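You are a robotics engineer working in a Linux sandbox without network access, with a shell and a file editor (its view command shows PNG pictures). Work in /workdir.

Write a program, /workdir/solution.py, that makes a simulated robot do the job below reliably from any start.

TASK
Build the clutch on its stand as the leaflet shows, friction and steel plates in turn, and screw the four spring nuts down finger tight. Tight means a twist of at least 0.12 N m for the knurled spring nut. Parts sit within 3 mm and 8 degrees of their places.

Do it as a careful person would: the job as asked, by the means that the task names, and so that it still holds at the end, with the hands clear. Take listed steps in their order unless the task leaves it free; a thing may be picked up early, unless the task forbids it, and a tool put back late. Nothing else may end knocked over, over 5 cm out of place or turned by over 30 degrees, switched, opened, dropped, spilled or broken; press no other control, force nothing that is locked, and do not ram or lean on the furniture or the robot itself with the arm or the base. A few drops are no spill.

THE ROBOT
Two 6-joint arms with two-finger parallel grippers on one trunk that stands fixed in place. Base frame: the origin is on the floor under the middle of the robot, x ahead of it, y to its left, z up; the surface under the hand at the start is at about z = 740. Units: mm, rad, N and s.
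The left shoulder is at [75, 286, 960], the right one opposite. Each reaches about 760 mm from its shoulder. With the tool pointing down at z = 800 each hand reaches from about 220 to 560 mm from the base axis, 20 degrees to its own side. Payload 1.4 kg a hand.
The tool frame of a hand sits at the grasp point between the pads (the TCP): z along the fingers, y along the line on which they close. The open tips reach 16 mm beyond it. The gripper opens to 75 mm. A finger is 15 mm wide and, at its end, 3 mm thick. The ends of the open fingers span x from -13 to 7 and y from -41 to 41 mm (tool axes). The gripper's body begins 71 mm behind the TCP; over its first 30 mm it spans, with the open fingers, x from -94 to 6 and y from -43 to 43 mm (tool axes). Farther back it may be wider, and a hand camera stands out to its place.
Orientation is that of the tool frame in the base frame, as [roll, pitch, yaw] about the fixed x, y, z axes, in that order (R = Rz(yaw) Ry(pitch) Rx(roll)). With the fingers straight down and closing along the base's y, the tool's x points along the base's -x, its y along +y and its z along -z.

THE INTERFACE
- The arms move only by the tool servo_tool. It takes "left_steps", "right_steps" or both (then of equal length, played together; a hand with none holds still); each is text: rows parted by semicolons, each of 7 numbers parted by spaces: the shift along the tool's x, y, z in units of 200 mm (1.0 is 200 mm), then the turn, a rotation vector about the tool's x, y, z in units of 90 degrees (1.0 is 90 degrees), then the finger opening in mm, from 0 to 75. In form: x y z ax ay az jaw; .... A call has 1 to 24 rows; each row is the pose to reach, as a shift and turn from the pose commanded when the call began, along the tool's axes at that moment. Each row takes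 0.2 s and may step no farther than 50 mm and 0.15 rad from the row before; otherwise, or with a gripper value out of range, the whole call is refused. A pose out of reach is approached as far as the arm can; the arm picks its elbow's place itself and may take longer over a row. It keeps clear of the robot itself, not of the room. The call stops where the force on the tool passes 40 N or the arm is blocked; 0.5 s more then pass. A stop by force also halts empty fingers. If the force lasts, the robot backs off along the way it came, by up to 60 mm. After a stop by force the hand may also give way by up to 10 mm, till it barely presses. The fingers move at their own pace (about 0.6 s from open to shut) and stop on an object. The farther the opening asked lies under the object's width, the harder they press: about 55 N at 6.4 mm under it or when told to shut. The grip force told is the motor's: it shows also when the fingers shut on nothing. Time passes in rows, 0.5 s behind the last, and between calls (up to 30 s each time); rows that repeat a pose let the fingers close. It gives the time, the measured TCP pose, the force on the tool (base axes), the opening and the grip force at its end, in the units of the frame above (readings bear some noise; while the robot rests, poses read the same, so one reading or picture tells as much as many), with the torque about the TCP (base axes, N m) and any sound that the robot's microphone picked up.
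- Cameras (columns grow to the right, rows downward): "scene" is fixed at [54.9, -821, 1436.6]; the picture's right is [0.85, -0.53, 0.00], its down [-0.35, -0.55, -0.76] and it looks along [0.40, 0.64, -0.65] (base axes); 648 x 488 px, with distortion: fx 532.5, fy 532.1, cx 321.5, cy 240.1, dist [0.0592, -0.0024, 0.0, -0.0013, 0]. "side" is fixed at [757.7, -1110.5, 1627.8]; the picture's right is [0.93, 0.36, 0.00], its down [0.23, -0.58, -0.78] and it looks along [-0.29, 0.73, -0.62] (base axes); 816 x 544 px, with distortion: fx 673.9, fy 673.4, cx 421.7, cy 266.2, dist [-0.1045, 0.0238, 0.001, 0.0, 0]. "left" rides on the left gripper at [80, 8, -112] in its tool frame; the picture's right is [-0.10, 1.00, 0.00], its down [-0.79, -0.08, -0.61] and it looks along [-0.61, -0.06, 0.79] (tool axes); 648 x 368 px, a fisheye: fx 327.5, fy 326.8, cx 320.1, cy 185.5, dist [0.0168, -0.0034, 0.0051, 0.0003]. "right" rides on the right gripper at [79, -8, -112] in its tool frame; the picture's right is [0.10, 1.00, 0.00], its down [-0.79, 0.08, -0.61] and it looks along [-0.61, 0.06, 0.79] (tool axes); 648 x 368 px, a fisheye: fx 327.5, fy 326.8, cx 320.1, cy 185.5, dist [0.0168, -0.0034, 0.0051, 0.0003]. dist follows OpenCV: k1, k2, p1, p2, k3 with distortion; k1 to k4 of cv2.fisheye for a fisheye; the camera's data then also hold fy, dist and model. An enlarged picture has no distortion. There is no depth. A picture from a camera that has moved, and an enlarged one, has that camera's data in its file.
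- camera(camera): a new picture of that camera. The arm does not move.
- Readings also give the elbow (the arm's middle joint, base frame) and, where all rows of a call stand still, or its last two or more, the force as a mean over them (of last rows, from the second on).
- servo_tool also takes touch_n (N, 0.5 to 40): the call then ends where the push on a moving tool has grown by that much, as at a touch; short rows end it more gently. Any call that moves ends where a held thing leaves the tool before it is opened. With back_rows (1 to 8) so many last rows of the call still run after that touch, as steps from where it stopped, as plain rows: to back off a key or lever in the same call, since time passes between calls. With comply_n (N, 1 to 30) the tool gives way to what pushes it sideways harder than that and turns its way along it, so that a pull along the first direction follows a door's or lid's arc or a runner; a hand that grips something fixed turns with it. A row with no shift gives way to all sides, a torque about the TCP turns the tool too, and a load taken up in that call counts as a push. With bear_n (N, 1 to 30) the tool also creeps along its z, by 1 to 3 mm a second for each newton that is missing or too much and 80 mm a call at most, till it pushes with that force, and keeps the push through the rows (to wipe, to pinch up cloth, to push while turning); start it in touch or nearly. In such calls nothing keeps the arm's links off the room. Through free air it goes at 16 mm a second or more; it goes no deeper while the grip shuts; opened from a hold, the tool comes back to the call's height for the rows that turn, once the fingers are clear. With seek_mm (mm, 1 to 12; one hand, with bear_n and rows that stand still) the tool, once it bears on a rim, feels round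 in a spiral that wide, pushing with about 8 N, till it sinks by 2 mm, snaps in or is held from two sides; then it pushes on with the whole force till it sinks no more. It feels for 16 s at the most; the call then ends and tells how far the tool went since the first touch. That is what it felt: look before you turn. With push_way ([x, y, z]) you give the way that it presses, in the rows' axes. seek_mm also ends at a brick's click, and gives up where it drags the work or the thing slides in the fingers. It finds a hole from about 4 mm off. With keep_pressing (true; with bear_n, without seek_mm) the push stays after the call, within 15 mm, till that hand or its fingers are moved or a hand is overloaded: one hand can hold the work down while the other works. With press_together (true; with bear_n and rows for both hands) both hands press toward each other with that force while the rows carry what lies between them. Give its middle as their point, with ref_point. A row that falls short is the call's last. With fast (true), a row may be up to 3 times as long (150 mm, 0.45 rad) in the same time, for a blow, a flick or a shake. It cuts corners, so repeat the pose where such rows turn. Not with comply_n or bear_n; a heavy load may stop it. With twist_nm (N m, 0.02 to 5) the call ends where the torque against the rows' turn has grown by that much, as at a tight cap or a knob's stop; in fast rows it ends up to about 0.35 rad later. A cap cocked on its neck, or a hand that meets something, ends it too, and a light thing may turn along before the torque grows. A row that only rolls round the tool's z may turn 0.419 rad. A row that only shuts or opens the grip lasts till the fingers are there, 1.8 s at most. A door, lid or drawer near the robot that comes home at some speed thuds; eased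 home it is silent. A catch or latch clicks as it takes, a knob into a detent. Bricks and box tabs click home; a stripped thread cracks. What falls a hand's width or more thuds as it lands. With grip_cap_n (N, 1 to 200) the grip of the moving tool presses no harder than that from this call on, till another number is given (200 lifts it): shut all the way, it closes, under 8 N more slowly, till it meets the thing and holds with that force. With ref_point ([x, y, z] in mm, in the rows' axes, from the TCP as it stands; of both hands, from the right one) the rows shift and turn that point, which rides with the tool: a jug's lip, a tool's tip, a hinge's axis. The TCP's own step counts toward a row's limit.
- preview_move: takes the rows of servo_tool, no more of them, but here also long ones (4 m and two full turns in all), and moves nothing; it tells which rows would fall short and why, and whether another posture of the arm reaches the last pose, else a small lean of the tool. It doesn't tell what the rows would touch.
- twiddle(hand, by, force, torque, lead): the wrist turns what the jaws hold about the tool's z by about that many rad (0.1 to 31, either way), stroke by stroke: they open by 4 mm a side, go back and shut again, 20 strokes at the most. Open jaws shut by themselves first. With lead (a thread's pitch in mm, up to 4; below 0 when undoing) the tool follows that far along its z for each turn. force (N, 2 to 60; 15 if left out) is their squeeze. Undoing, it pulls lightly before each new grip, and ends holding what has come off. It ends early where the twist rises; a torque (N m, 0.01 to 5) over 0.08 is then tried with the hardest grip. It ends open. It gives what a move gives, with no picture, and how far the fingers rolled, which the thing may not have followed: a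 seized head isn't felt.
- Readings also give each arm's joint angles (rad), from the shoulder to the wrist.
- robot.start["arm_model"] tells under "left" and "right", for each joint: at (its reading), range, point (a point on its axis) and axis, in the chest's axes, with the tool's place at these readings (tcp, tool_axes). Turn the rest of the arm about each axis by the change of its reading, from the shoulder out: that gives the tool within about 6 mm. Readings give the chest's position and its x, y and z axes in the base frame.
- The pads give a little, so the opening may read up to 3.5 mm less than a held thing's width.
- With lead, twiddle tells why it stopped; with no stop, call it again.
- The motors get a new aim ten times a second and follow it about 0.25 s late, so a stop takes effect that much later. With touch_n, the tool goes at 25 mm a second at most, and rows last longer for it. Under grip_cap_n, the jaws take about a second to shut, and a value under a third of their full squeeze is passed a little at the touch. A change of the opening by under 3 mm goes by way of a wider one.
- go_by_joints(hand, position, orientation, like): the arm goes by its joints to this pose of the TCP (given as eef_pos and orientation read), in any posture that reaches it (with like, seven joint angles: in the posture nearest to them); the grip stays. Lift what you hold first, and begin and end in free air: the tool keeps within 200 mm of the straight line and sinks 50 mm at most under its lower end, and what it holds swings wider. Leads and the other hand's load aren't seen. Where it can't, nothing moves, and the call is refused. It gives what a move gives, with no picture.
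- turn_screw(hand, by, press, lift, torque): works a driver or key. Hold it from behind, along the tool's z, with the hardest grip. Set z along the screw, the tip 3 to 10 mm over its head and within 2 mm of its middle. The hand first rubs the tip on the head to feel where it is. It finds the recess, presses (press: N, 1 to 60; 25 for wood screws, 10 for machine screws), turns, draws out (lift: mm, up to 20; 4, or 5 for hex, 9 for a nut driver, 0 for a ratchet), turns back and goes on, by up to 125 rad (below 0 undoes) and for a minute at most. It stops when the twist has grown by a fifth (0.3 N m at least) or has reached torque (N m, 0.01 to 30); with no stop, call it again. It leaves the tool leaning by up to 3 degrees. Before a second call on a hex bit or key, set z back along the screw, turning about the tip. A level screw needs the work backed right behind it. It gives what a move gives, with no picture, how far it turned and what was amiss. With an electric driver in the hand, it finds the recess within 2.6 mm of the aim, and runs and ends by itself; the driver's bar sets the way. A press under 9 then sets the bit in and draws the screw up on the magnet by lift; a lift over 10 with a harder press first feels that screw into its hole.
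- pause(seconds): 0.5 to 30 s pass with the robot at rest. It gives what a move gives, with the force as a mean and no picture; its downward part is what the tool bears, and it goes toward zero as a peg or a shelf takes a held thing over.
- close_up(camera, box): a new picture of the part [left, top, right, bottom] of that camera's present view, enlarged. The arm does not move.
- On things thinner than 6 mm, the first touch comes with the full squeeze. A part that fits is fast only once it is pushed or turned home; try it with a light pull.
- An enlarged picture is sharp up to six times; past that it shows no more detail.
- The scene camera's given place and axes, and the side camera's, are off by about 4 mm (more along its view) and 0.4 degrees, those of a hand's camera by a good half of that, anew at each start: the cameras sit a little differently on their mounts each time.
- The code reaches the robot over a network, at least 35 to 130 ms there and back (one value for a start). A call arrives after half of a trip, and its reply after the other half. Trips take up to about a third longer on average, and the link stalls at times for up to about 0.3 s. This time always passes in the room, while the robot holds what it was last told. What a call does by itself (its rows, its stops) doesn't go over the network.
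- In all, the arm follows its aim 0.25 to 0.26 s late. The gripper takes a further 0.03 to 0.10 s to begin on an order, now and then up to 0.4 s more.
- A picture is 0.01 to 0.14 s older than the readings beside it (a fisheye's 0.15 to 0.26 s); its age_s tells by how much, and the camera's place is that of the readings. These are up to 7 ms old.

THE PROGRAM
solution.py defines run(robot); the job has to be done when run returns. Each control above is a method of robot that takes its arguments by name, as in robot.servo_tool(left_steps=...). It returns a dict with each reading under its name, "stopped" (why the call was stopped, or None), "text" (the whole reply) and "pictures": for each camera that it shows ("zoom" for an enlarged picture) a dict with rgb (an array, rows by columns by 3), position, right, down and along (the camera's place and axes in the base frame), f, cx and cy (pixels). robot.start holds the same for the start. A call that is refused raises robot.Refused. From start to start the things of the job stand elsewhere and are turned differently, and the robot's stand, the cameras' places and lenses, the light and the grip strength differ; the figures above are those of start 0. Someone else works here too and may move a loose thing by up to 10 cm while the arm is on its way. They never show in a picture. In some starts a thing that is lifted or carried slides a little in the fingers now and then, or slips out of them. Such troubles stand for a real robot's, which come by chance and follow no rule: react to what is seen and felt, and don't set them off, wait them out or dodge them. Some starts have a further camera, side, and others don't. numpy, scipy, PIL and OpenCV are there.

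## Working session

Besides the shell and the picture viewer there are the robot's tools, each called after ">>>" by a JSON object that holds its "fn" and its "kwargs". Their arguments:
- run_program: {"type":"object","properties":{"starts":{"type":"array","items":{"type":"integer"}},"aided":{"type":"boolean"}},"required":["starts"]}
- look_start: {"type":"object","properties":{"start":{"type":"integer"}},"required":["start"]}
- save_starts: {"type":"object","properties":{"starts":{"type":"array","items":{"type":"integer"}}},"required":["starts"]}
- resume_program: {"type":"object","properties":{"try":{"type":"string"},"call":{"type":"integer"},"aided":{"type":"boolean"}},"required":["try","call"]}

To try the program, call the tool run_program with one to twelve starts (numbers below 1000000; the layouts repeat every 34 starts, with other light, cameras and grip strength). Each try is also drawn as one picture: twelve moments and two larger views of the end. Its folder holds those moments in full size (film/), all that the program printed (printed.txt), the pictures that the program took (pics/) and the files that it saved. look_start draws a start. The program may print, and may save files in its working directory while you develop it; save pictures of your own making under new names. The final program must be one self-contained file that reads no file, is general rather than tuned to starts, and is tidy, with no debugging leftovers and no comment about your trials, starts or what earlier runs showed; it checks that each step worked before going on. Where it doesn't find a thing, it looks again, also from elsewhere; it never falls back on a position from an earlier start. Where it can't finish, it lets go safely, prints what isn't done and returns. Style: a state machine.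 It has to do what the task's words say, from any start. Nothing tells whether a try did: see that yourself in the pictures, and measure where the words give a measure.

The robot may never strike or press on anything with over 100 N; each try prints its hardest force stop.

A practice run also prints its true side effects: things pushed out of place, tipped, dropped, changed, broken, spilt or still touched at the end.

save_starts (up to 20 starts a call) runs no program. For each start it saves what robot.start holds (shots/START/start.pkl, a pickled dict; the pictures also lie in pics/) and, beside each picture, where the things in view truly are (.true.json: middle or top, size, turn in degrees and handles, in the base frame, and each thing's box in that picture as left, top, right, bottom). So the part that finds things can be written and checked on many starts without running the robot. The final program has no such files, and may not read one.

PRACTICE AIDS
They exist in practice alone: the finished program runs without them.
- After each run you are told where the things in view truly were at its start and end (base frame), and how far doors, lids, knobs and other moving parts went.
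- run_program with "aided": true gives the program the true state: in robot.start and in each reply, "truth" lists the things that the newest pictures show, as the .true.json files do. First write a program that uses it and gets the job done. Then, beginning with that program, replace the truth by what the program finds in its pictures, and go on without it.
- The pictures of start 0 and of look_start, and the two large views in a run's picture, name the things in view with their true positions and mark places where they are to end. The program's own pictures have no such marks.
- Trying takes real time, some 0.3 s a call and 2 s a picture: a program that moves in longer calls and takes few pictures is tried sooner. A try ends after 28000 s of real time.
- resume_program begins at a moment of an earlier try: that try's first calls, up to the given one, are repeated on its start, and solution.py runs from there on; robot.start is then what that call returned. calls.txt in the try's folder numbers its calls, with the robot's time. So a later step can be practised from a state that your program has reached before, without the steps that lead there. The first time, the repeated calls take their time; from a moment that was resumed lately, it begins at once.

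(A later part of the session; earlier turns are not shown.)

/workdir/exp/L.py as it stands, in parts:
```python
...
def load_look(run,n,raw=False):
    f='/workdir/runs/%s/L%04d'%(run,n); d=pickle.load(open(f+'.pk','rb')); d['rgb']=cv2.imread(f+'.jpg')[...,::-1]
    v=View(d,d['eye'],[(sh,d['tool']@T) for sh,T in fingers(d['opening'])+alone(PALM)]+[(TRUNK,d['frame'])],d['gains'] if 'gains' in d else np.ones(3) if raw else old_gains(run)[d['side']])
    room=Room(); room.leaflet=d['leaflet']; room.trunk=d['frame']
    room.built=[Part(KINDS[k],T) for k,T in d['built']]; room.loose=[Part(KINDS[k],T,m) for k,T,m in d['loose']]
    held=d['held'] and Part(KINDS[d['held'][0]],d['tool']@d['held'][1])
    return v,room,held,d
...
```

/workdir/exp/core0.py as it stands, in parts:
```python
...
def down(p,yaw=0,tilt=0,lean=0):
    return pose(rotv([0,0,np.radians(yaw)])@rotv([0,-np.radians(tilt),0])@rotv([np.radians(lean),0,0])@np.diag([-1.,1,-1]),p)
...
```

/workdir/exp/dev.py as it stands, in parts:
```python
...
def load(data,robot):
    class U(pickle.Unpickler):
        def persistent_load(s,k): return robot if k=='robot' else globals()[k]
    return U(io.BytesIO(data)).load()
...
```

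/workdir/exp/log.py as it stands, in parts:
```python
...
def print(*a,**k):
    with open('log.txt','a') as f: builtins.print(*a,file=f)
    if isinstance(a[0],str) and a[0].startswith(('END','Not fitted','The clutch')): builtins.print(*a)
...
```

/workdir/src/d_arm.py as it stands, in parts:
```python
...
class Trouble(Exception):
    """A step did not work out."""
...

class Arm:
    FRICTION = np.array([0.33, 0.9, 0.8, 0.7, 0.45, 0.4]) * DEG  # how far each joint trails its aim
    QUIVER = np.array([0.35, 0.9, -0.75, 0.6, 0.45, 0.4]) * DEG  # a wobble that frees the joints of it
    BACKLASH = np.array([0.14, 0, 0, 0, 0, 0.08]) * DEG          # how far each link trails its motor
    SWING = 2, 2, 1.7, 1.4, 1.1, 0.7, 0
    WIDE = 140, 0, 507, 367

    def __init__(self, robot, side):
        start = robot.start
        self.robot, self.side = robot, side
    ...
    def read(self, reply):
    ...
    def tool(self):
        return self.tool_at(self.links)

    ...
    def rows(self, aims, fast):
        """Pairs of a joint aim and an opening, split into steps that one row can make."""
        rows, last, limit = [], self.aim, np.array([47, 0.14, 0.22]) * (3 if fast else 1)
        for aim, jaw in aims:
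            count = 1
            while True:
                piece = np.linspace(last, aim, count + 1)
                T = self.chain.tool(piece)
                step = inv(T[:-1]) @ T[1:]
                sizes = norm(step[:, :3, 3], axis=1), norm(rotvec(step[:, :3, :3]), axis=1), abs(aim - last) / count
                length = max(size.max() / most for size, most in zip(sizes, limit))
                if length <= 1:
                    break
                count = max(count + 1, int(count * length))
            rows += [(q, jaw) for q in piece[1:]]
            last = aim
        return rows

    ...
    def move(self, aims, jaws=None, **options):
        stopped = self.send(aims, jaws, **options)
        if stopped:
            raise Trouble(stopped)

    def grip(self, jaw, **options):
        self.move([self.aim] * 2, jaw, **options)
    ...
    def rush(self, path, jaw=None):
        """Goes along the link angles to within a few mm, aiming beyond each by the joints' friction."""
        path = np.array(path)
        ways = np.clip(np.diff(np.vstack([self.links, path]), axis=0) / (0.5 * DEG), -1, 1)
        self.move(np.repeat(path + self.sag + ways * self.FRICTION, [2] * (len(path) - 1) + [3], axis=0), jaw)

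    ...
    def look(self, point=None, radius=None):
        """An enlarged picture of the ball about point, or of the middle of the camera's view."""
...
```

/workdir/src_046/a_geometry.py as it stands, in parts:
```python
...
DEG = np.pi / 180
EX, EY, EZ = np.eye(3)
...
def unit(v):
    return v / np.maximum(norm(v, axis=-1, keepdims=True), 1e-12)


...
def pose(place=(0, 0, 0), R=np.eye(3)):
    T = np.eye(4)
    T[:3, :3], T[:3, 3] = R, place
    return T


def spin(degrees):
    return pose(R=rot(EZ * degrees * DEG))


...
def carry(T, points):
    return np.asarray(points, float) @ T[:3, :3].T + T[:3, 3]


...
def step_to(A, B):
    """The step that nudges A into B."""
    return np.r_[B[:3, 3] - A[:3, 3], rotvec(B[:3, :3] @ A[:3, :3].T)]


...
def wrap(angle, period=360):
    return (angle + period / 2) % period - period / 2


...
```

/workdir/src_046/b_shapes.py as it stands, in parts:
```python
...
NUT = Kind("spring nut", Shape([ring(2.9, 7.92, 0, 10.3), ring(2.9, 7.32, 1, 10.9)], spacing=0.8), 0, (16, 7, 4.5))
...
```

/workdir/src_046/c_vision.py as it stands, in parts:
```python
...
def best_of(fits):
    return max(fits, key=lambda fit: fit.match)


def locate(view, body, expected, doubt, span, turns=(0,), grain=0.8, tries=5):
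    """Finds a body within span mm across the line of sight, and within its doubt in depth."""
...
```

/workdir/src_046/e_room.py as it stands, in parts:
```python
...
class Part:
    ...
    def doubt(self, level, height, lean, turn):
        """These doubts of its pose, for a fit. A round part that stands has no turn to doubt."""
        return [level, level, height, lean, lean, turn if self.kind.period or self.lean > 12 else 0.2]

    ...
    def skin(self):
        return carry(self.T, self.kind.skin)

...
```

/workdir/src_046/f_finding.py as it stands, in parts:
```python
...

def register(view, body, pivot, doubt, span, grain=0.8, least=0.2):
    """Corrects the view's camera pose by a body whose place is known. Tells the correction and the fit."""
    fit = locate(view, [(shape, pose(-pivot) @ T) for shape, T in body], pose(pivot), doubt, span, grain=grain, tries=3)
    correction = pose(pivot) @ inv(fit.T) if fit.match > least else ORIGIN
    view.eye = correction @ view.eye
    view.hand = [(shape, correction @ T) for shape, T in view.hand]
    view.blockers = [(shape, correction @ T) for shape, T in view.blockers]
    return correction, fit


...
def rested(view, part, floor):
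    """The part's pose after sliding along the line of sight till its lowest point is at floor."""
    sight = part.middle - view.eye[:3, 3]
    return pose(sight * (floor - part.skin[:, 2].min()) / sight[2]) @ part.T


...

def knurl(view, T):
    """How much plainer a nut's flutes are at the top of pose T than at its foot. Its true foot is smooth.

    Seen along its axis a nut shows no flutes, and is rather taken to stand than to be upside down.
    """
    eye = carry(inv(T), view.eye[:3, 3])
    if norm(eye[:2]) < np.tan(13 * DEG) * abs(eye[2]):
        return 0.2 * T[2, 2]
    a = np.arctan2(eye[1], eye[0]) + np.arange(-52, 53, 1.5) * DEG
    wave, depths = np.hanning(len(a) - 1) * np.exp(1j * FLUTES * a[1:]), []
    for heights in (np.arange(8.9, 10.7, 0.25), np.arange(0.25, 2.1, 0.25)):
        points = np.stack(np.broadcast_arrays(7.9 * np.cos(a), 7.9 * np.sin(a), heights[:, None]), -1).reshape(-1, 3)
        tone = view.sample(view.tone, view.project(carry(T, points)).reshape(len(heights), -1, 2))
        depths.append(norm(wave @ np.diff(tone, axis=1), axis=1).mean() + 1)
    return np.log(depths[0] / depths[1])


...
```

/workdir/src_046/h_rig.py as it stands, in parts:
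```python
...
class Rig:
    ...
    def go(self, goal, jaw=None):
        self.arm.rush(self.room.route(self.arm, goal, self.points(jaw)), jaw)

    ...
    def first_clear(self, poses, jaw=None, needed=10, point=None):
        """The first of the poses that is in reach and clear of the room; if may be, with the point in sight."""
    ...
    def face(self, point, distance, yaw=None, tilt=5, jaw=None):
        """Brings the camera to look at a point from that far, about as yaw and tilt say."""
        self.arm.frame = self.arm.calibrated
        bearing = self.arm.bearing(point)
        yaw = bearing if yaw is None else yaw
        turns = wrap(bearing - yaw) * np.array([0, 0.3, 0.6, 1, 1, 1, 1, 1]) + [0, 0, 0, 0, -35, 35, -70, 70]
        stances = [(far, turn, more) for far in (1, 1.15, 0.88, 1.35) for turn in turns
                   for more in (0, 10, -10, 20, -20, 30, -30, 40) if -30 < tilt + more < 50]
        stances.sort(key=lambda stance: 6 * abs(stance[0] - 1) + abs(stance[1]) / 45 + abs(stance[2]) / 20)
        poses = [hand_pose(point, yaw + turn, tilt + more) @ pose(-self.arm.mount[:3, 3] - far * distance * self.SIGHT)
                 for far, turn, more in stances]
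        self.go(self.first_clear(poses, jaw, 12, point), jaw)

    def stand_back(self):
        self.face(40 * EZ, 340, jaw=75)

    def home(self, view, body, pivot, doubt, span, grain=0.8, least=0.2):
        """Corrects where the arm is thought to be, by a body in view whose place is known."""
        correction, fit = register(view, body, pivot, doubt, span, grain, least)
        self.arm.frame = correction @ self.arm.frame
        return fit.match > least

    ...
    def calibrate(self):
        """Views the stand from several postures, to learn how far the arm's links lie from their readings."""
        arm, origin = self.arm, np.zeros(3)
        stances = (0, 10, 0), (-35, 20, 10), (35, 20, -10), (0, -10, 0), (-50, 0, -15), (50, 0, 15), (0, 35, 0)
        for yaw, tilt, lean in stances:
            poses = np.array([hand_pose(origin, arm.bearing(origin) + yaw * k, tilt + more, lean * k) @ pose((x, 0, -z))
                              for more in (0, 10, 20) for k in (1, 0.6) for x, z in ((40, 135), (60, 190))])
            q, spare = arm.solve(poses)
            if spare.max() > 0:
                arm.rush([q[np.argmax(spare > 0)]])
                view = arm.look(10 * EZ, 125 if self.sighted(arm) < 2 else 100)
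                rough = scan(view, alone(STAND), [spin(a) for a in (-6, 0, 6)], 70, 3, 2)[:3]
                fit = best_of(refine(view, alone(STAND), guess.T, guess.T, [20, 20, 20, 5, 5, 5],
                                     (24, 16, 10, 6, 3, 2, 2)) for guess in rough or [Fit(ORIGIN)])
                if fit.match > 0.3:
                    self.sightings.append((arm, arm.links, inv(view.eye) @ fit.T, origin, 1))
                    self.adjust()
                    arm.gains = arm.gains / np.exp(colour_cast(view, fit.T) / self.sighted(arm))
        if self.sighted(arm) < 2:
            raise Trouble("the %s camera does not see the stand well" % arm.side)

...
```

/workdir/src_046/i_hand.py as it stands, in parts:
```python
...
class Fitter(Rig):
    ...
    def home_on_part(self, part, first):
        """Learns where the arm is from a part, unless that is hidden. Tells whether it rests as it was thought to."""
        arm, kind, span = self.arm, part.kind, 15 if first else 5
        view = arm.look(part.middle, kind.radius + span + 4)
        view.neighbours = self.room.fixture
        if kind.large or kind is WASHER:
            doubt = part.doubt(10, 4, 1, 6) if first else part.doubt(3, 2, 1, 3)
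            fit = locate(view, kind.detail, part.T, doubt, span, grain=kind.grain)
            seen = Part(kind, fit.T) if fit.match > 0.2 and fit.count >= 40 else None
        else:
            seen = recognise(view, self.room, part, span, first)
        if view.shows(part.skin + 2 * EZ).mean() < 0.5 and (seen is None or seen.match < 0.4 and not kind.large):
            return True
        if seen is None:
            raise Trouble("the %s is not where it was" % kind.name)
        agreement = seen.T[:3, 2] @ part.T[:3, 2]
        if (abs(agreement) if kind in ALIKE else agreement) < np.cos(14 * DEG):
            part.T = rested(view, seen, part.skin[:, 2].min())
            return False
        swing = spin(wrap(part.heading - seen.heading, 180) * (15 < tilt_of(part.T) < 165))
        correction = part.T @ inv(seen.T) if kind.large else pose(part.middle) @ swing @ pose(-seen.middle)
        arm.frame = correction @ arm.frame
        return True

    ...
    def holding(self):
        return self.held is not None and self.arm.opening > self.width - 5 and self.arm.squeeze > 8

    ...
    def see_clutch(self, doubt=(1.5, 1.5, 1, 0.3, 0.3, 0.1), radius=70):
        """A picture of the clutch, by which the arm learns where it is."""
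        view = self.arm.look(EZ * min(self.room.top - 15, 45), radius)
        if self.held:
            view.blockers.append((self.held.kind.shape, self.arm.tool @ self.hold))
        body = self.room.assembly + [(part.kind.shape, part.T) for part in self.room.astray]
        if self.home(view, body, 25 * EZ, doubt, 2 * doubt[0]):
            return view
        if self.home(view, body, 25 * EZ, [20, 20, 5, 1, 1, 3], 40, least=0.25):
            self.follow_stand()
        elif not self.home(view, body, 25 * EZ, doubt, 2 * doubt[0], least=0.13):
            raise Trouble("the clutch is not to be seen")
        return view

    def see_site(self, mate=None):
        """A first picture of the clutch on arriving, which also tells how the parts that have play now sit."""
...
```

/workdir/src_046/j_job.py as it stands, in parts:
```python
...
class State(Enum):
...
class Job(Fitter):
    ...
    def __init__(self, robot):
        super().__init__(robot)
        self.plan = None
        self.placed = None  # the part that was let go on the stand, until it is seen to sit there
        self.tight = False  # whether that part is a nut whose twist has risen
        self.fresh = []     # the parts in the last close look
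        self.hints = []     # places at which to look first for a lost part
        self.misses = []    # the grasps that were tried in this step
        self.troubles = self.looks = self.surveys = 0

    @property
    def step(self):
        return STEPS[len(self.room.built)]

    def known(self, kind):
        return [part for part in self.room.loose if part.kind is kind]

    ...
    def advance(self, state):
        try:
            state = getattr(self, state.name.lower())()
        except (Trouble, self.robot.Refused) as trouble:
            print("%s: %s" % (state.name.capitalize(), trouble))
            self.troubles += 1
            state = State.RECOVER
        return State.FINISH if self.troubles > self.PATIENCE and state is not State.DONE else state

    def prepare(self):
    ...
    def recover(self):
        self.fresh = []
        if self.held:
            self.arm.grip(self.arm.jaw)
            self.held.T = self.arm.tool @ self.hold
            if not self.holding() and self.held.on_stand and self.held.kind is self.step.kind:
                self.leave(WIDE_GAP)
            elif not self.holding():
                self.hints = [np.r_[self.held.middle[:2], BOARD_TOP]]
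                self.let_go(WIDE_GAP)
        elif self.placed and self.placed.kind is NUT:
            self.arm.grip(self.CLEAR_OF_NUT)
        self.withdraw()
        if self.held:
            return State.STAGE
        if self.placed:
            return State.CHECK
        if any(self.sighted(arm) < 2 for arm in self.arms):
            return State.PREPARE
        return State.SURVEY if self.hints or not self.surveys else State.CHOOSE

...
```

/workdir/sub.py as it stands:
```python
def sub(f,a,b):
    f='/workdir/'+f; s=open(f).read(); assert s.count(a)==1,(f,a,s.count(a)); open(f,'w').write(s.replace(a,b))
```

```bash
cd /workdir && python3 - <<'E'
import re,glob,numpy as np
from collections import defaultdict
d=defaultdict(list)
for f in sorted(glob.glob('runs/04[36]_*/log.txt')):
    for l in open(f):
        m=re.match(r'\s+L(\d+) (\S+) m=([\d.]+) n=(\d+) \[([^\]]*)\]',l)
        if m and m[2] not in('part','placed'):
            v=np.array(m[5].split(),float); d[m[2]].append((float(m[3]),int(m[4]),f[5:-8],int(m[1]),v))
for k,x in d.items():
    a=np.array([y[0] for y in x]); print(k,len(a),np.percentile(a,[0,1,5,25,50,95]).round(2))
    if k.startswith('see_site'):
        for y in sorted(x,key=lambda y:y[0]):
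            if y[0]<0.3 and '103' not in y[2]: print('    ',*y)
        print('   big:'); 
        for y in x:
            if (np.hypot(*y[4][:2])>7 or abs(y[4][2])>6) and '103' not in y[2]: print('    ',*y)
for k in ('line_up<enter','line_up<fit','enter<fit','straddle<screw'):
    for y in sorted(d[k],key=lambda y:y[0]):
        if y[0]<0.22 and '103' not in y[2]: print(k,*y)
E
```

```text
glance<survey 367 [0.08 0.11 0.15 0.4  0.44 0.53]
look<advance 580 [0.   0.   0.22 0.33 0.39 0.58]
see_site<fit 468 [0.15 0.23 0.29 0.34 0.36 0.46]
     0.26 1612 043_start43 403 [ 0.   0.7  2.2 -0.1 -0.1  0. ]
     0.27 1925 043_start34 457 [ 0.2 -1.3  2.   0.1  0.7  0. ]
     0.27 1363 043_start41 166 [ 0.3  0.5  2.   0.2 -0.1 -0. ]
     0.27 1470 043_start41 296 [ 0.7  0.2  2.  -0.1 -0.  -0. ]
     0.27 2326 043_start41 670 [-0.4  0.3  2.4 -0.1 -0.3 -0. ]
     0.27 1524 043_start43 318 [ 0.4 -0.6  1.8 -0.3  0.1  0. ]
     0.27 1548 043_start43 345 [ 0.   0.1  1.9 -0.  -0.3  0. ]
     0.27 1604 043_start43 375 [ 0.3  1.6  2.2 -0.1 -0.2  0. ]
     0.27 2174 046_start104 610 [-0.3  0.5  1.9  0.   0.2 -0. ]
     0.27 1511 046_start106 346 [ 1.   1.   1.8 -0.1 -0.   0. ]
     0.28 1371 043_start41 325 [ 0.7  0.4  1.9 -0.   0.1  0. ]
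     0.28 1545 043_start43 466 [ 0.3 -0.1  1.5 -0.1 -0.1 -0. ]
     0.28 1484 043_start44 255 [ 0.1 -0.1  2.1 -0.3 -0.   0. ]
     0.28 1423 043_start44 283 [-0.8 -0.2  1.8 -0.3 -0.2  0. ]
     0.28 1477 046_start104 276 [ 1.5 -0.9  1.6 -0.1  0.  -0. ]
     0.28 1271 046_start104 447 [ 1.2 -0.7  2.2  0.3 -0.  -0. ]
     0.29 1477 043_start34 267 [-0.3 -0.2  2.1 -0.3 -0.2  0.1]
     0.29 1598 043_start41 364 [ 1.5 -0.3  2.2 -0.  -0.2 -0. ]
     0.29 1428 043_start43 133 [ 0.1  1.1  1.5 -0.2 -0.2  0. ]
     0.29 1552 043_start44 318 [-0.3 -0.8  2.2 -0.2 -0.2  0. ]
     0.29 950 043_start44 462 [-0.9 -0.7  1.5 -0.1 -0.5 -0. ]
     0.29 1402 046_start104 178 [ 1.4 -0.1  1.4  0.1 -0.2 -0. ]
     0.29 1793 046_start104 694 [ 1.6  2.3  1.   0.3 -0.8 -0. ]
   big:
line_up<enter 1004 [0.11 0.25 0.27 0.33 0.35 0.43]
enter<fit 451 [0.22 0.26 0.27 0.32 0.34 0.41]
see_site<check 561 [0.07 0.2  0.27 0.32 0.35 0.42]
     0.08 2176 043_start35 540 [ 5.9  5.7  5.1  0.2  0.3 -0. ]
     0.08 2176 043_start35 540 [ 5.9  5.7  5.1  0.2  0.3 -0. ]
     0.1 2468 043_start35 639 [11.2 -2.3  6.2  0.1  0.  -0. ]
     0.1 2468 043_start35 639 [11.2 -2.3  6.2  0.1  0.  -0. ]
     0.19 2172 043_start35 540 [14.7  8.3 27.1  0.2  0.3 -0.7]
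     0.2 2638 043_start41 729 [ 0.3 -1.1  2.3  0.3 -0.  -0. ]
     0.21 2672 043_start44 683 [-1.   0.6  2.3 -0.3 -0.  -0. ]
     0.21 2731 046_start108 730 [ 1.2  0.8  0.6  0.5  0.  -0. ]
     0.23 2122 043_start35 639 [21.5  9.3 23.5  1.1 -0.1 -0.2]
     0.24 2051 043_start34 439 [-1.9 -0.3  3.2  0.1  0.2 -0. ]
     0.24 2231 043_start41 563 [-0.4 -0.4  2.4  0.7  0.1 -0. ]
     0.24 2615 046_start104 625 [ 0.9 -0.6  2.1  0.   0.1 -0. ]
     0.25 2347 043_start35 875 [-0.6  2.5  1.9  0.4  0.2 -0. ]
     0.25 2662 043_start43 741 [-0.3 -0.8  0.1  0.2  0.2 -0. ]
     0.25 1961 043_start44 263 [ 0.1 -2.2  0.1 -0.2  0.3 -0. ]
     0.25 2542 043_start54 752 [-0.4 -0.1  1.8  0.   0.1 -0. ]
     0.25 1530 046_start102 120 [-1.5  0.9  2.8 -0.2 -0.2  0. ]
     0.25 2191 046_start104 490 [ 0.3  1.8  2.1  0.1 -0.2  0. ]
     0.25 2668 046_start104 676 [ 0.4 -0.6  1.3  0.3 -0.1  0. ]
     0.26 2359 043_start41 526 [-0.7 -0.1  1.4 -0.2  0.3  0. ]
     0.26 2706 046_start107 679 [-0.5  0.6  1.6  0.8  0.3  0. ]
     0.27 2521 043_start34 631 [-0.5  0.3  2.1 -0.1 -0.2  0. ]
     0.27 2361 043_start41 652 [-1.6 -0.3  2.2 -0.1  0.2  0. ]
     0.27 2591 043_start41 683 [-0.3  0.   0.6  0.   0.1  0. ]
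     0.27 2562 043_start42 822 [ 0.8 -0.4  2.5  0.3  0.3 -0. ]
     0.27 2185 043_start44 401 [ 0.9  0.2  1.7  0.   0.1 -0. ]
     0.27 2683 043_start49 684 [-0.1 -1.4  1.4  0.3 -0.4 -0. ]
     0.27 2053 043_start67 472 [ 1.5 -2.   1.6 -0.1 -0.1  0. ]
     0.27 2148 046_start100 508 [-1.   0.1  2.2 -0.1 -0.1 -0. ]
     0.27 2663 046_start100 755 [-0.9  1.2  1.5  0.  -0.2 -0. ]
     0.27 2063 046_start101 300 [ 0.6 -0.6  2.1 -0.1  0.1  0.1]
     0.27 2470 046_start104 592 [-0.8 -0.3  1.   0.2  0.4  0. ]
     0.27 2029 046_start106 358 [ 2.3  2.5  2.1  0.2 -0.1 -0. ]
     0.27 2674 046_start109 643 [-0.6 -0.4  1.8  0.4  0.2 -0. ]
     0.28 2733 043_start35 756 [ 2.4  2.1  2.3  0.1 -0.5 -0. ]
     0.28 2630 043_start36 658 [ 0.4 -0.4  2.5  0.1 -0.2 -0. ]
     0.28 2318 043_start39 610 [-0.1 -0.7  0.7  0.1 -0.  -0. ]
     0.28 2599 043_start39 821 [ 0.2 -1.3  1.5 -0.   0.  -0. ]
     0.28 1575 043_start41 148 [-0.1  0.2  1.1  0.3  0.  -0. ]
     0.28 1417 043_start41 204 [ 0.5  0.5  1.4  0.1  0.  -0. ]
     0.28 1977 043_start41 303 [-0.  -0.2  0.7  0.   0.1 -0. ]
     0.28 2072 043_start41 377 [ 0.5 -1.   1.2  0.1  0.1  0. ]
     0.28 2233 043_start41 430 [ 0.2 -0.1  1.4  0.2  0.2  0. ]
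     0.28 1807 043_start41 468 [ 0.3  0.4  1.3  0.3 -0.6 -0. ]
     0.28 2191 043_start43 356 [ 1.7  0.5  1.1 -0.   0.1 -0. ]
     0.28 2635 043_start43 698 [-0.   1.   2.1  0.6 -0.2  0. ]
     0.28 1716 043_start44 204 [ 1.  -0.2  1.3 -0.1 -0.3 -0.1]
     0.28 2148 046_start101 328 [ 0.3  1.8  1.4  0.5 -0.   0. ]
     0.28 1439 046_start104 189 [ 1.   0.8  1.9  0.  -0.4  0. ]
     0.28 2036 046_start105 306 [ 0.7 -0.7  0.9 -0.3 -0.1  0. ]
     0.28 2216 046_start107 436 [-2.  -0.5  4.  -0.1  0.2  0. ]
     0.29 2055 043_start34 249 [ 0.8 -1.9  0.7 -0.1  0.1  0. ]
     0.29 2209 043_start34 473 [-0.1 -0.6  1.5  0.2 -0.2  0. ]
     0.29 1606 043_start41 242 [ 1.  -2.2  1.   0.2  0.2 -0. ]
     0.29 2060 043_start41 345 [ 0.7 -1.5  1.3  0.2  0.1 -0. ]
     0.29 2015 043_start41 890 [ 1.3 -0.2  1.7 -0.2 -0.5  0. ]
     0.29 2304 043_start42 717 [ 1.  -0.7  2.1 -0.1 -0.5  0. ]
     0.29 1611 043_start43 116 [ 0.1  0.3  1.  -0.   0.   0. ]
     0.29 1385 043_start43 241 [ 0.5  0.2  0.9 -0.1 -0.2 -0. ]
     0.29 1858 043_start43 276 [ 1.8  0.7  0.7 -0.2 -0.1  0. ]
     0.29 2165 043_start43 384 [ 1.4  0.5  1.7  0.2  0.1 -0. ]
     0.29 2190 043_start43 512 [-0.5  1.3  2.9 -0.1  0.2 -0. ]
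     0.29 2756 043_start43 815 [ 0.6 -0.2  2.1  0.   0.  -0. ]
     0.29 1572 043_start44 120 [-1.2 -0.2 -1.9  0.   0.4 -0. ]
     0.29 1418 043_start44 169 [ 1.7  0.   2.2 -0.4 -0.2 -0. ]
     0.29 1932 043_start44 439 [ 1.7  1.7  2.2 -0.1 -0.   0. ]
     0.29 2238 043_start44 512 [-1.   1.2  0.7 -0.1 -0.3  0. ]
     0.29 2187 043_start44 574 [-1.6  0.2  1.1 -0.6 -0.1  0.1]
     0.29 2026 043_start54 570 [-0.3  0.2  2.2  0.1  0.6 -0. ]
     0.29 1791 043_start63 245 [ 5.1 -2.   5.3  0.1  0.1  0. ]
     0.29 2561 043_start67 850 [ 1.  -0.3  2.7  0.2  0.1 -0. ]
     0.29 1848 046_start101 222 [0.9 0.6 1.7 0.5 0.1 0. ]
     0.29 2548 046_start101 593 [ 0.3  0.3  2.5  0.1 -0.1 -0. ]
     0.29 2682 046_start102 639 [-0.7 -1.2  1.3  0.2  0.1  0. ]
     0.29 1853 046_start104 705 [ 1.1 -0.3  2.1  0.3 -0.2  0. ]
     0.29 2421 046_start104 796 [ 1.1 -0.9  1.5 -0.1  0.2  0. ]
     0.29 1839 046_start105 645 [-0.5 -0.4  0.8 -0.6 -0.3  0. ]
     0.29 1781 046_start108 246 [-0.2  0.5  2.  -0.1  0.  -0. ]
     0.29 2303 046_start109 558 [-1.9  1.3  1.1 -0.2  0.  -0. ]
   big:
     0.08 2176 043_start35 540 [ 5.9  5.7  5.1  0.2  0.3 -0. ]
     0.19 2172 043_start35 540 [14.7  8.3 27.1  0.2  0.3 -0.7]
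     0.08 2176 043_start35 540 [ 5.9  5.7  5.1  0.2  0.3 -0. ]
     0.1 2468 043_start35 639 [11.2 -2.3  6.2  0.1  0.  -0. ]
     0.23 2122 043_start35 639 [21.5  9.3 23.5  1.1 -0.1 -0.2]
     0.1 2468 043_start35 639 [11.2 -2.3  6.2  0.1  0.  -0. ]
     0.35 2269 043_start44 607 [ 3.3  2.8  7.   0.1 -0.6 -0. ]
line_up<fit 242 [0.22 0.22 0.24 0.28 0.31 0.36]
see_site<straddle 90 [0.24 0.29 0.33 0.36 0.38 0.44]
     0.24 1633 046_start104 708 [ 1.4  0.2  2.1 -0.3 -0.6  0. ]
   big:
straddle<screw 90 [0.28 0.28 0.3  0.33 0.36 0.41]
```

```bash
cd /workdir && python3 - <<'E'
import re,glob,numpy as np
rows=[]
for f in sorted(glob.glob('runs/04[36]_*/log.txt')):
    cur=None
    for l in open(f):
        if ' PICK ' in l: cur=dict(f=f[5:-8],h=l.strip()[:100],dz=[])
        elif cur is not None:
            m=re.match(r'\s+L\d+ seen \S.*\[([^\]]*)\]\s*$',l)
            if m: cur['dz'].append(float(m[1].split()[2]))
            m=re.match(r'\s+sink left (\S+) \[([^\]]*)\]',l)
            if m and cur['dz']:
                cur['left']=float(m[1]); cur['F']=float(m[2].split()[2]); rows.append(cur); cur=None
a=np.array([[r['dz'][0],sum(r['dz']),r['left'],r['F']] for r in rows])
print(len(a),np.percentile(a,[0,1,5,25,50,75,95,99,100],axis=0).round(1))
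for r in rows:
    if abs(sum(r['dz']))>5.5 or r['left']>2.5: print(r['f'],r['h'],r['dz'],r['left'],r['F'])
E
```

```text
311 [[-17.7 -17.6  -3.6  -1.2]
 [ -7.6  -7.6  -3.1  -0.6]
 [ -2.3  -2.2  -2.   -0.3]
 [ -0.1   0.1  -1.1   0.2]
 [  1.2   1.4  -0.4   0.6]
 [  2.5   2.7   0.2   1.1]
 [  4.6   4.7   1.7   4. ]
 [  6.    7.3   8.6  27.1]
 [  7.8  10.3  11.4  32. ]]
043_start34 [704] t1312 w2938 #17 PICK right spring_nut[-246. -133.  -20.] t0 y-178 m0.67 r23 yaw 90 tilt 15 w16 [3.7, 0.7] 4.3 26.7
043_start35 [577] t983 w1619 #12 PICK right spring[-222. -181.   -6.] t0 y-89 m0.58 r27 yaw 15 tilt 38 w15 TRUE  [7.7, 0.1] -0.8 1.3
043_start39 [900] t1562 w3400 #17 PICK right spring_nut[-258.   64.  -21.] t180 y162 m0.70 r8 yaw 8 tilt -18 w16 [-4.3] 4.6 8.9
043_start39 [988] t1780 w3990 #18 PICK right spring_nut[-258.   65.  -24.] t0 y172 m0.70 r18 yaw -8 tilt -18 w16 [-7.7] 9.3 20.6
043_start39 [1000] t1805 w4026 #18 PICK right spring_nut[-258.   64.  -20.] t180 y169 m0.71 r6 yaw -8 tilt -18 w [-2.7] 3.2 6.2
043_start42 [590] t942 w1545 #10 PICK right release_bearing[-131.  -91.  -13.] t0 y1 m0.71 r28 yaw 15 tilt 15 w2 [0.2, 1.2] 3.2 10.2
043_start42 [719] t1188 w2044 #14 PICK right spring[-245. -124.  -16.] t0 y-156 m0.63 r22 yaw -38 tilt -18 w15 T [5.3, 2.1] 0.2 1.3
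043_start42 [902] t1644 w3732 #17 PICK right spring_nut[-254.  -67.  -21.] t0 y168 m0.69 r23 yaw -0 tilt -18 w16 [-2.3] 2.6 8.2
043_start43 [914] t1695 w4102 #18 PICK right spring_nut[-236. -336.  -22.] t26 y-178 m0.63 r17 yaw 2 tilt 38 w16 [7.8, 2.3, 0.2] -0.8 0.6
043_start67 [49] t88 w219 #0 PICK right bush[-258.  320.  -16.] t0 y-1 m0.58 r18 yaw -8 tilt -12 w24 TRUE [-255. [0.0] 7.4 5.2
046_start100 [447] t772 w1337 #10 PICK right release_bearing[-253. -300.  -22.] t0 y2 m0.65 r27 yaw -15 tilt 15 w [5.1, 0.7] -0.1 -0.6
046_start100 [599] t1077 w2124 #14 PICK right spring[-255.  165.  -17.] t90 y2 m0.61 r16 yaw 92 tilt 38 w20 stage [7.6, 0.5] -0.5 2.2
046_start101 [49] t94 w166 #0 PICK right bush[-258.  317.  -18.] t0 y-0 m0.60 r20 yaw 0 tilt -18 w24 [-3.6, 1.7] 11.4 7.8
046_start102 [548] t932 w1717 #15 PICK right spring_nut[-247. -133.  -19.] t0 y-179 m0.69 r24 yaw 90 tilt 15 w16 [3.7, 0.4] 5.4 24.6
046_start102 [560] t967 w1821 #15 PICK right spring_nut[-244. -133.  -21.] t0 y-176 m0.66 r22 yaw 15 tilt -12 w16 [-0.7, 7.1] 0.3 0.2
046_start104 [419] t746 w1185 #10 PICK right release_bearing[-250.  -99.  -22.] t0 y1 m0.68 r23 yaw 90 tilt 22 w2 [3.0, 1.1] 5.9 27.1
046_start105 [548] t1001 w1686 #12 PICK right spring[-247.  160.  -16.] t0 y-144 m0.60 r27 yaw 90 tilt 15 w15 [4.8, 1.2] -1.0 1.6
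046_start106 [661] t1219 w2484 #16 PICK right spring_nut[-261.  246.  -15.] t90 y-65 m0.60 r18 yaw 115 tilt 45 w1 [5.8, 0.1] -1.7 0.6
046_start108 [47] t81 w160 #0 PICK left bush[-257.  177.  -17.] t0 y-3 m0.56 r25 yaw -60 tilt 45 w24 [-6.6, -0.0] 0.9 1.0
046_start108 [475] t792 w1299 #10 PICK right release_bearing[-259. -217.  -22.] t0 y3 m0.65 r27 yaw -60 tilt 30 w [5.3, 0.6] -0.0 0.6
046_start108 [548] t948 w1643 #12 PICK right spring[-253. -108.  -16.] t0 y-119 m0.59 r27 yaw 45 tilt 15 w15 [6.0, 0.8] 0.3 0.8
046_start110 [731] t1383 w3046 #17 PICK right spring_nut[-260. -196.  -21.] t0 y5 m0.67 r25 yaw 8 tilt -18 w16 [-9.0] 9.3 32.0
046_start110 [743] t1416 w3098 #17 PICK right spring_nut[-261. -200.  -21.] t0 y167 m0.71 r22 yaw -22 tilt -18 w1 [-7.0] 8.7 28.3
046_start110 [756] t1452 w3152 #17 PICK right spring_nut[-261. -198.  -21.] t0 y-174 m0.70 r19 yaw 7 tilt -18 w16 [-10.0] 8.2 30.5
046_start110 [803] t1549 w3295 #17 PICK right spring_nut[-16. -33.  67.] t179 y-73 m1.00 r14 yaw 75 tilt 45 w16 s [-17.7, 0.1] -0.4 2.1
046_start110 [927] t1824 w3966 #18 PICK right spring_nut[-253.  -67.  -21.] t0 y-168 m0.66 r22 yaw -0 tilt -18 w1 [-3.8] 4.3 15.4
```

```bash
cd /workdir && python3 - <<'E'
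from sub import sub
sub('src/d_arm.py','''class Arm:
    FRICTION''','''class Blocked(Trouble):
    """The arm was stopped by the force on the tool."""


class Arm:
    FRICTION''')
sub('src/d_arm.py','''            raise Trouble(stopped)

    def grip(''','''            raise (Blocked if "force on the tool" in stopped else Trouble)(stopped)

    def rest(self):
        """Lets the arm catch up with its aim, so that a picture agrees with the readings."""
        self.move([self.aim] * 2)

    def grip(''')
sub('src/d_arm.py','np.array([47, 0.14, 0.22])','np.array([47, 0.14, 0.18])')
sub('src/h_rig.py','''        self.go(self.first_clear(poses, jaw, 12, point), jaw)
''','''        self.go(self.first_clear(poses, jaw, 12, point), jaw)
        self.arm.rest()
''')
sub('src/h_rig.py','''                arm.rush([q[np.argmax(spare > 0)]])
''','''                arm.rush([q[np.argmax(spare > 0)]])
                arm.rest()
''')
sub('src/h_rig.py','''    def home(self, view, body, pivot, doubt, span, grain=0.8, least=0.2):
        """Corrects where the arm is thought to be, by a body in view whose place is known."""
        correction, fit = register(view, body, pivot, doubt, span, grain, least)''','''    def home(self, view, body, pivot, doubt, span, grain=0.8, least=0.2, shifts=(0,)):
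        """Corrects where the arm is thought to be, by a body in view whose place is known."""
        correction, fit = register(view, body, pivot, doubt, span, grain, least, shifts)''')
sub('src/f_finding.py','''def register(view, body, pivot, doubt, span, grain=0.8, least=0.2):
    """Corrects the view's camera pose by a body whose place is known. Tells the correction and the fit."""
    fit = locate(view, [(shape, pose(-pivot) @ T) for shape, T in body], pose(pivot), doubt, span, grain=grain, tries=3)
''','''def register(view, body, pivot, doubt, span, grain, least, shifts):
    """Corrects the view's camera pose by a body whose place is known, give or take one of the level shifts.

    Tells the correction and the fit.
    """
    body = [(shape, pose(-pivot) @ T) for shape, T in body]
    fit = best_of(locate(view, body, pose(pivot + (x, y, 0)), doubt, span, grain=grain, tries=3)
                  for x in shifts for y in shifts)
''')
sub('src/i_hand.py','''        view = self.arm.look(EZ * min(self.room.top - 15, 45), radius)
        if self.held:
            view.blockers.append((self.held.kind.shape, self.arm.tool @ self.hold))
        body = self.room.assembly + [(part.kind.shape, part.T) for part in self.room.astray]
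        if self.home(view, body, 25 * EZ, doubt, 2 * doubt[0]):
            return view
        if self.home(view, body, 25 * EZ, [20, 20, 5, 1, 1, 3], 40, least=0.25):
''','''        body = self.room.assembly + [(part.kind.shape, part.T) for part in self.room.astray]
        for _ in range(2):
            view = self.arm.look(EZ * min(self.room.top - 15, 45), radius)
            if self.held:
                view.blockers.append((self.held.kind.shape, self.arm.tool @ self.hold))
            if self.home(view, body, 25 * EZ, doubt, 2 * doubt[0]):
                return view
            self.arm.rest()
        if self.home(view, body, 25 * EZ, [10, 10, 2.9, 1, 1, 3], 14, least=0.25, shifts=range(-32, 33, 16)):
''')
sub('src/i_hand.py','''        swing = spin(wrap(part.heading''','''        if kind is NUT and end_on(view, seen.T):
            seen.T = rested(view, seen, part.skin[:, 2].min() + 1)
        swing = spin(wrap(part.heading''')
sub('src/f_finding.py','''def knurl(view, T):''','''def end_on(view, T):
    """Whether a part is seen along its axis, so that its side tells nothing of its distance or its way up."""
    eye = carry(inv(T), view.eye[:3, 3])
    return norm(eye[:2]) < np.tan(13 * DEG) * abs(eye[2])


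def knurl(view, T):''')
sub('src/f_finding.py','''    Seen along its axis a nut shows no flutes, and is rather taken to stand than to be upside down.
    """
    eye = carry(inv(T), view.eye[:3, 3])
    if norm(eye[:2]) < np.tan(13 * DEG) * abs(eye[2]):
        return 0.2 * T[2, 2]
''','''    Seen end on, a nut is rather taken to stand than to be upside down.
    """
    if end_on(view, T):
        return 0.2 * T[2, 2]
    eye = carry(inv(T), view.eye[:3, 3])
''')
sub('src/j_job.py','''        self.fresh = []     # the parts in the last close look
''','''        self.caught = False  # whether the held part would not come away
        self.fresh = []     # the parts in the last close look
''')
sub('src/j_job.py','''            self.troubles += 1
            state = State.RECOVER
''','''            self.troubles += 1
            self.caught = isinstance(trouble, Blocked) and state in (State.STAGE, State.RECOVER)
            state = State.RECOVER
''')
sub('src/j_job.py','''            if not self.holding() and self.held.on_stand and self.held.kind is self.step.kind:''','''            if (self.caught or not self.holding()) and self.held.on_stand and self.held.kind is self.step.kind:''')
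s=open('src/j_job.py').read()
a=s.index('        self.placed = None  # the part that was let go'); b=s.index('        self.troubles = self.looks')
s=s[:a]+'''        self.placed = None   # the part that was let go on the stand, until it is seen to sit there
        self.tight = False   # whether that part is a nut whose twist has risen
        self.caught = False  # whether the held part would not come away
        self.fresh = []      # the parts in the last close look
        self.hints = []      # places at which to look first for a lost part
        self.misses = []     # the grasps that were tried in this step
'''+s[b:]
open('src/j_job.py','w').write(s)
E
grep -n "register(" src/*.py; grep -h -o "stopped in row [0-9]* ([a-z]* hand): [^;]*" runs/04*/log.txt | sed 's/.*hand): //' | sort | uniq -c; cat lib.py | head; python3 build.py && python3 exp/names.py --
```

```text
src/f_finding.py:11:def register(view, body, pivot, doubt, span, grain, least, shifts):
src/h_rig.py:81:        correction, fit = register(view, body, pivot, doubt, span, grain, least, shifts)
      2 the arm was blocked
      2 the arm was blocked (arm near the robot's body)
      8 the force on the tool passed its limit at 40 N (the readings are from after the stop)
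      2 the force on the tool passed its limit at 42 N (the readings are from after the stop)
     64 the held thing left the tool
    200 the torque grew by the amount asked
"""dev: exec the source modules into one namespace, plus drawing helpers"""
import sys; sys.path.insert(0,"/workdir")
import glob as _g
for _f in sorted(_g.glob('/workdir/src/[a-z]_*.py')): exec(compile(open(_f).read(),_f,'exec'))
import pickle,sys,time,json,glob,os
from sheet import sheet
np.set_printoptions(precision=2,suppress=True,linewidth=200)
def draw(view,items,up=1,gain=1.0):
    im=np.clip(view.rgb*gain,0,255).astype(np.uint8)
    if up!=1: im=cv2.resize(im,None,fx=up,fy=up,interpolation=cv2.INTER_CUBIC)
undefined []
unused [('prepare', 2230), ('survey', 2281), ('choose', 2314), ('pick', 2355), ('check', 2427), ('screw', 2463), ('recover', 2488), ('finish', 2509)]
long []
```

```bash
cd /workdir && cat > exp/t47.py <<'E'
exec(open('/workdir/exp/L.py').read())
for run,n in (('046_start103',97),('046_start103',132),('046_start103',77),('043_start35',540),('046_start104',610),('046_start108',730)):
    v,room,held,d=load_look(run,n)
    if held: v.blockers.append((held.kind.shape,held.T))
    body=room.assembly+[(p.kind.shape,p.T) for p in room.astray]
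    t=time.time(); C,f=register(v,body,25*EZ,[10,10,2.9,1,1,3],14,0.8,0.25,range(-32,33,16))
    print(run,n,'%.2f'%f.match,step_to(pose(25*EZ),f.T)/[1,1,1,DEG,DEG,DEG],'%.1fs'%(time.time()-t))
import re
for f in sorted(glob.glob('runs/04[36]_*/log.txt')):
    run=f.split('/')[1]
    for l in open(f):
        m=re.match(r'\s+L(\d+) seen spring_nut\[([^\]]*)\] t(\d+).*\[([^\]]*)\]\s*$',l)
        if m:
            d=pickle.load(open('runs/%s/L%04d.pk'%(run,int(m[1])),'rb')); p=np.array(m[2].split(),float); s=unit(p-d['eye'][:3,3]); a=np.degrees(np.arccos(-s[2])); dz=float(m[4].split()[2])
            if a<20 or dz<-2: print(run,m[1],'angle %.0f tilt %s dz %.1f'%(a,m[3],dz))
E
python3 exp/t47.py
```

```text
046_start103 97 0.45 [-19.87  -8.72   2.35   0.73   0.04  -0.36] 1.9s
046_start103 132 0.40 [-16.61  -8.04   4.25   0.92  -0.12  -0.11] 1.8s
046_start103 77 0.17 [29.95 15.63 10.74 -0.9   0.4  -1.36] 1.6s
043_start35 540 0.17 [33.38 17.23  6.19 -0.27 -0.06 -0.2 ] 8.1s
046_start104 610 0.28 [-0.21  0.54  1.72  0.07  0.26 -0.17] 11.6s
046_start108 730 0.22 [-1.16  0.76  1.34 -0.59 -0.2  -0.81] 12.2s
043_start39 903 angle 9 tilt 180 dz -4.3
043_start39 915 angle 16 tilt 1 dz 1.0
043_start39 987 angle 10 tilt 0 dz -3.3
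043_start39 991 angle 8 tilt 1 dz -7.7
043_start39 1003 angle 9 tilt 179 dz -2.7
043_start42 899 angle 7 tilt 176 dz -2.9
043_start42 905 angle 9 tilt 1 dz -2.3
043_start42 992 angle 7 tilt 179 dz -9.3
043_start43 913 angle 26 tilt 26 dz -6.3
046_start102 563 angle 17 tilt 1 dz -0.7
046_start102 829 angle 18 tilt 90 dz 0.2
046_start107 605 angle 13 tilt 1 dz 3.9
046_start107 684 angle 16 tilt 0 dz -1.9
046_start110 734 angle 6 tilt 1 dz -9.0
046_start110 746 angle 3 tilt 1 dz -7.0
046_start110 759 angle 9 tilt 1 dz -10.0
046_start110 772 angle 4 tilt 1 dz 1.0
046_start110 803 angle 37 tilt 179 dz -20.0
046_start110 806 angle 57 tilt 180 dz -17.7
046_start110 930 angle 9 tilt 1 dz -3.8
046_start110 941 angle 10 tilt 0 dz -1.7
046_start110 943 angle 16 tilt 1 dz 2.1
```

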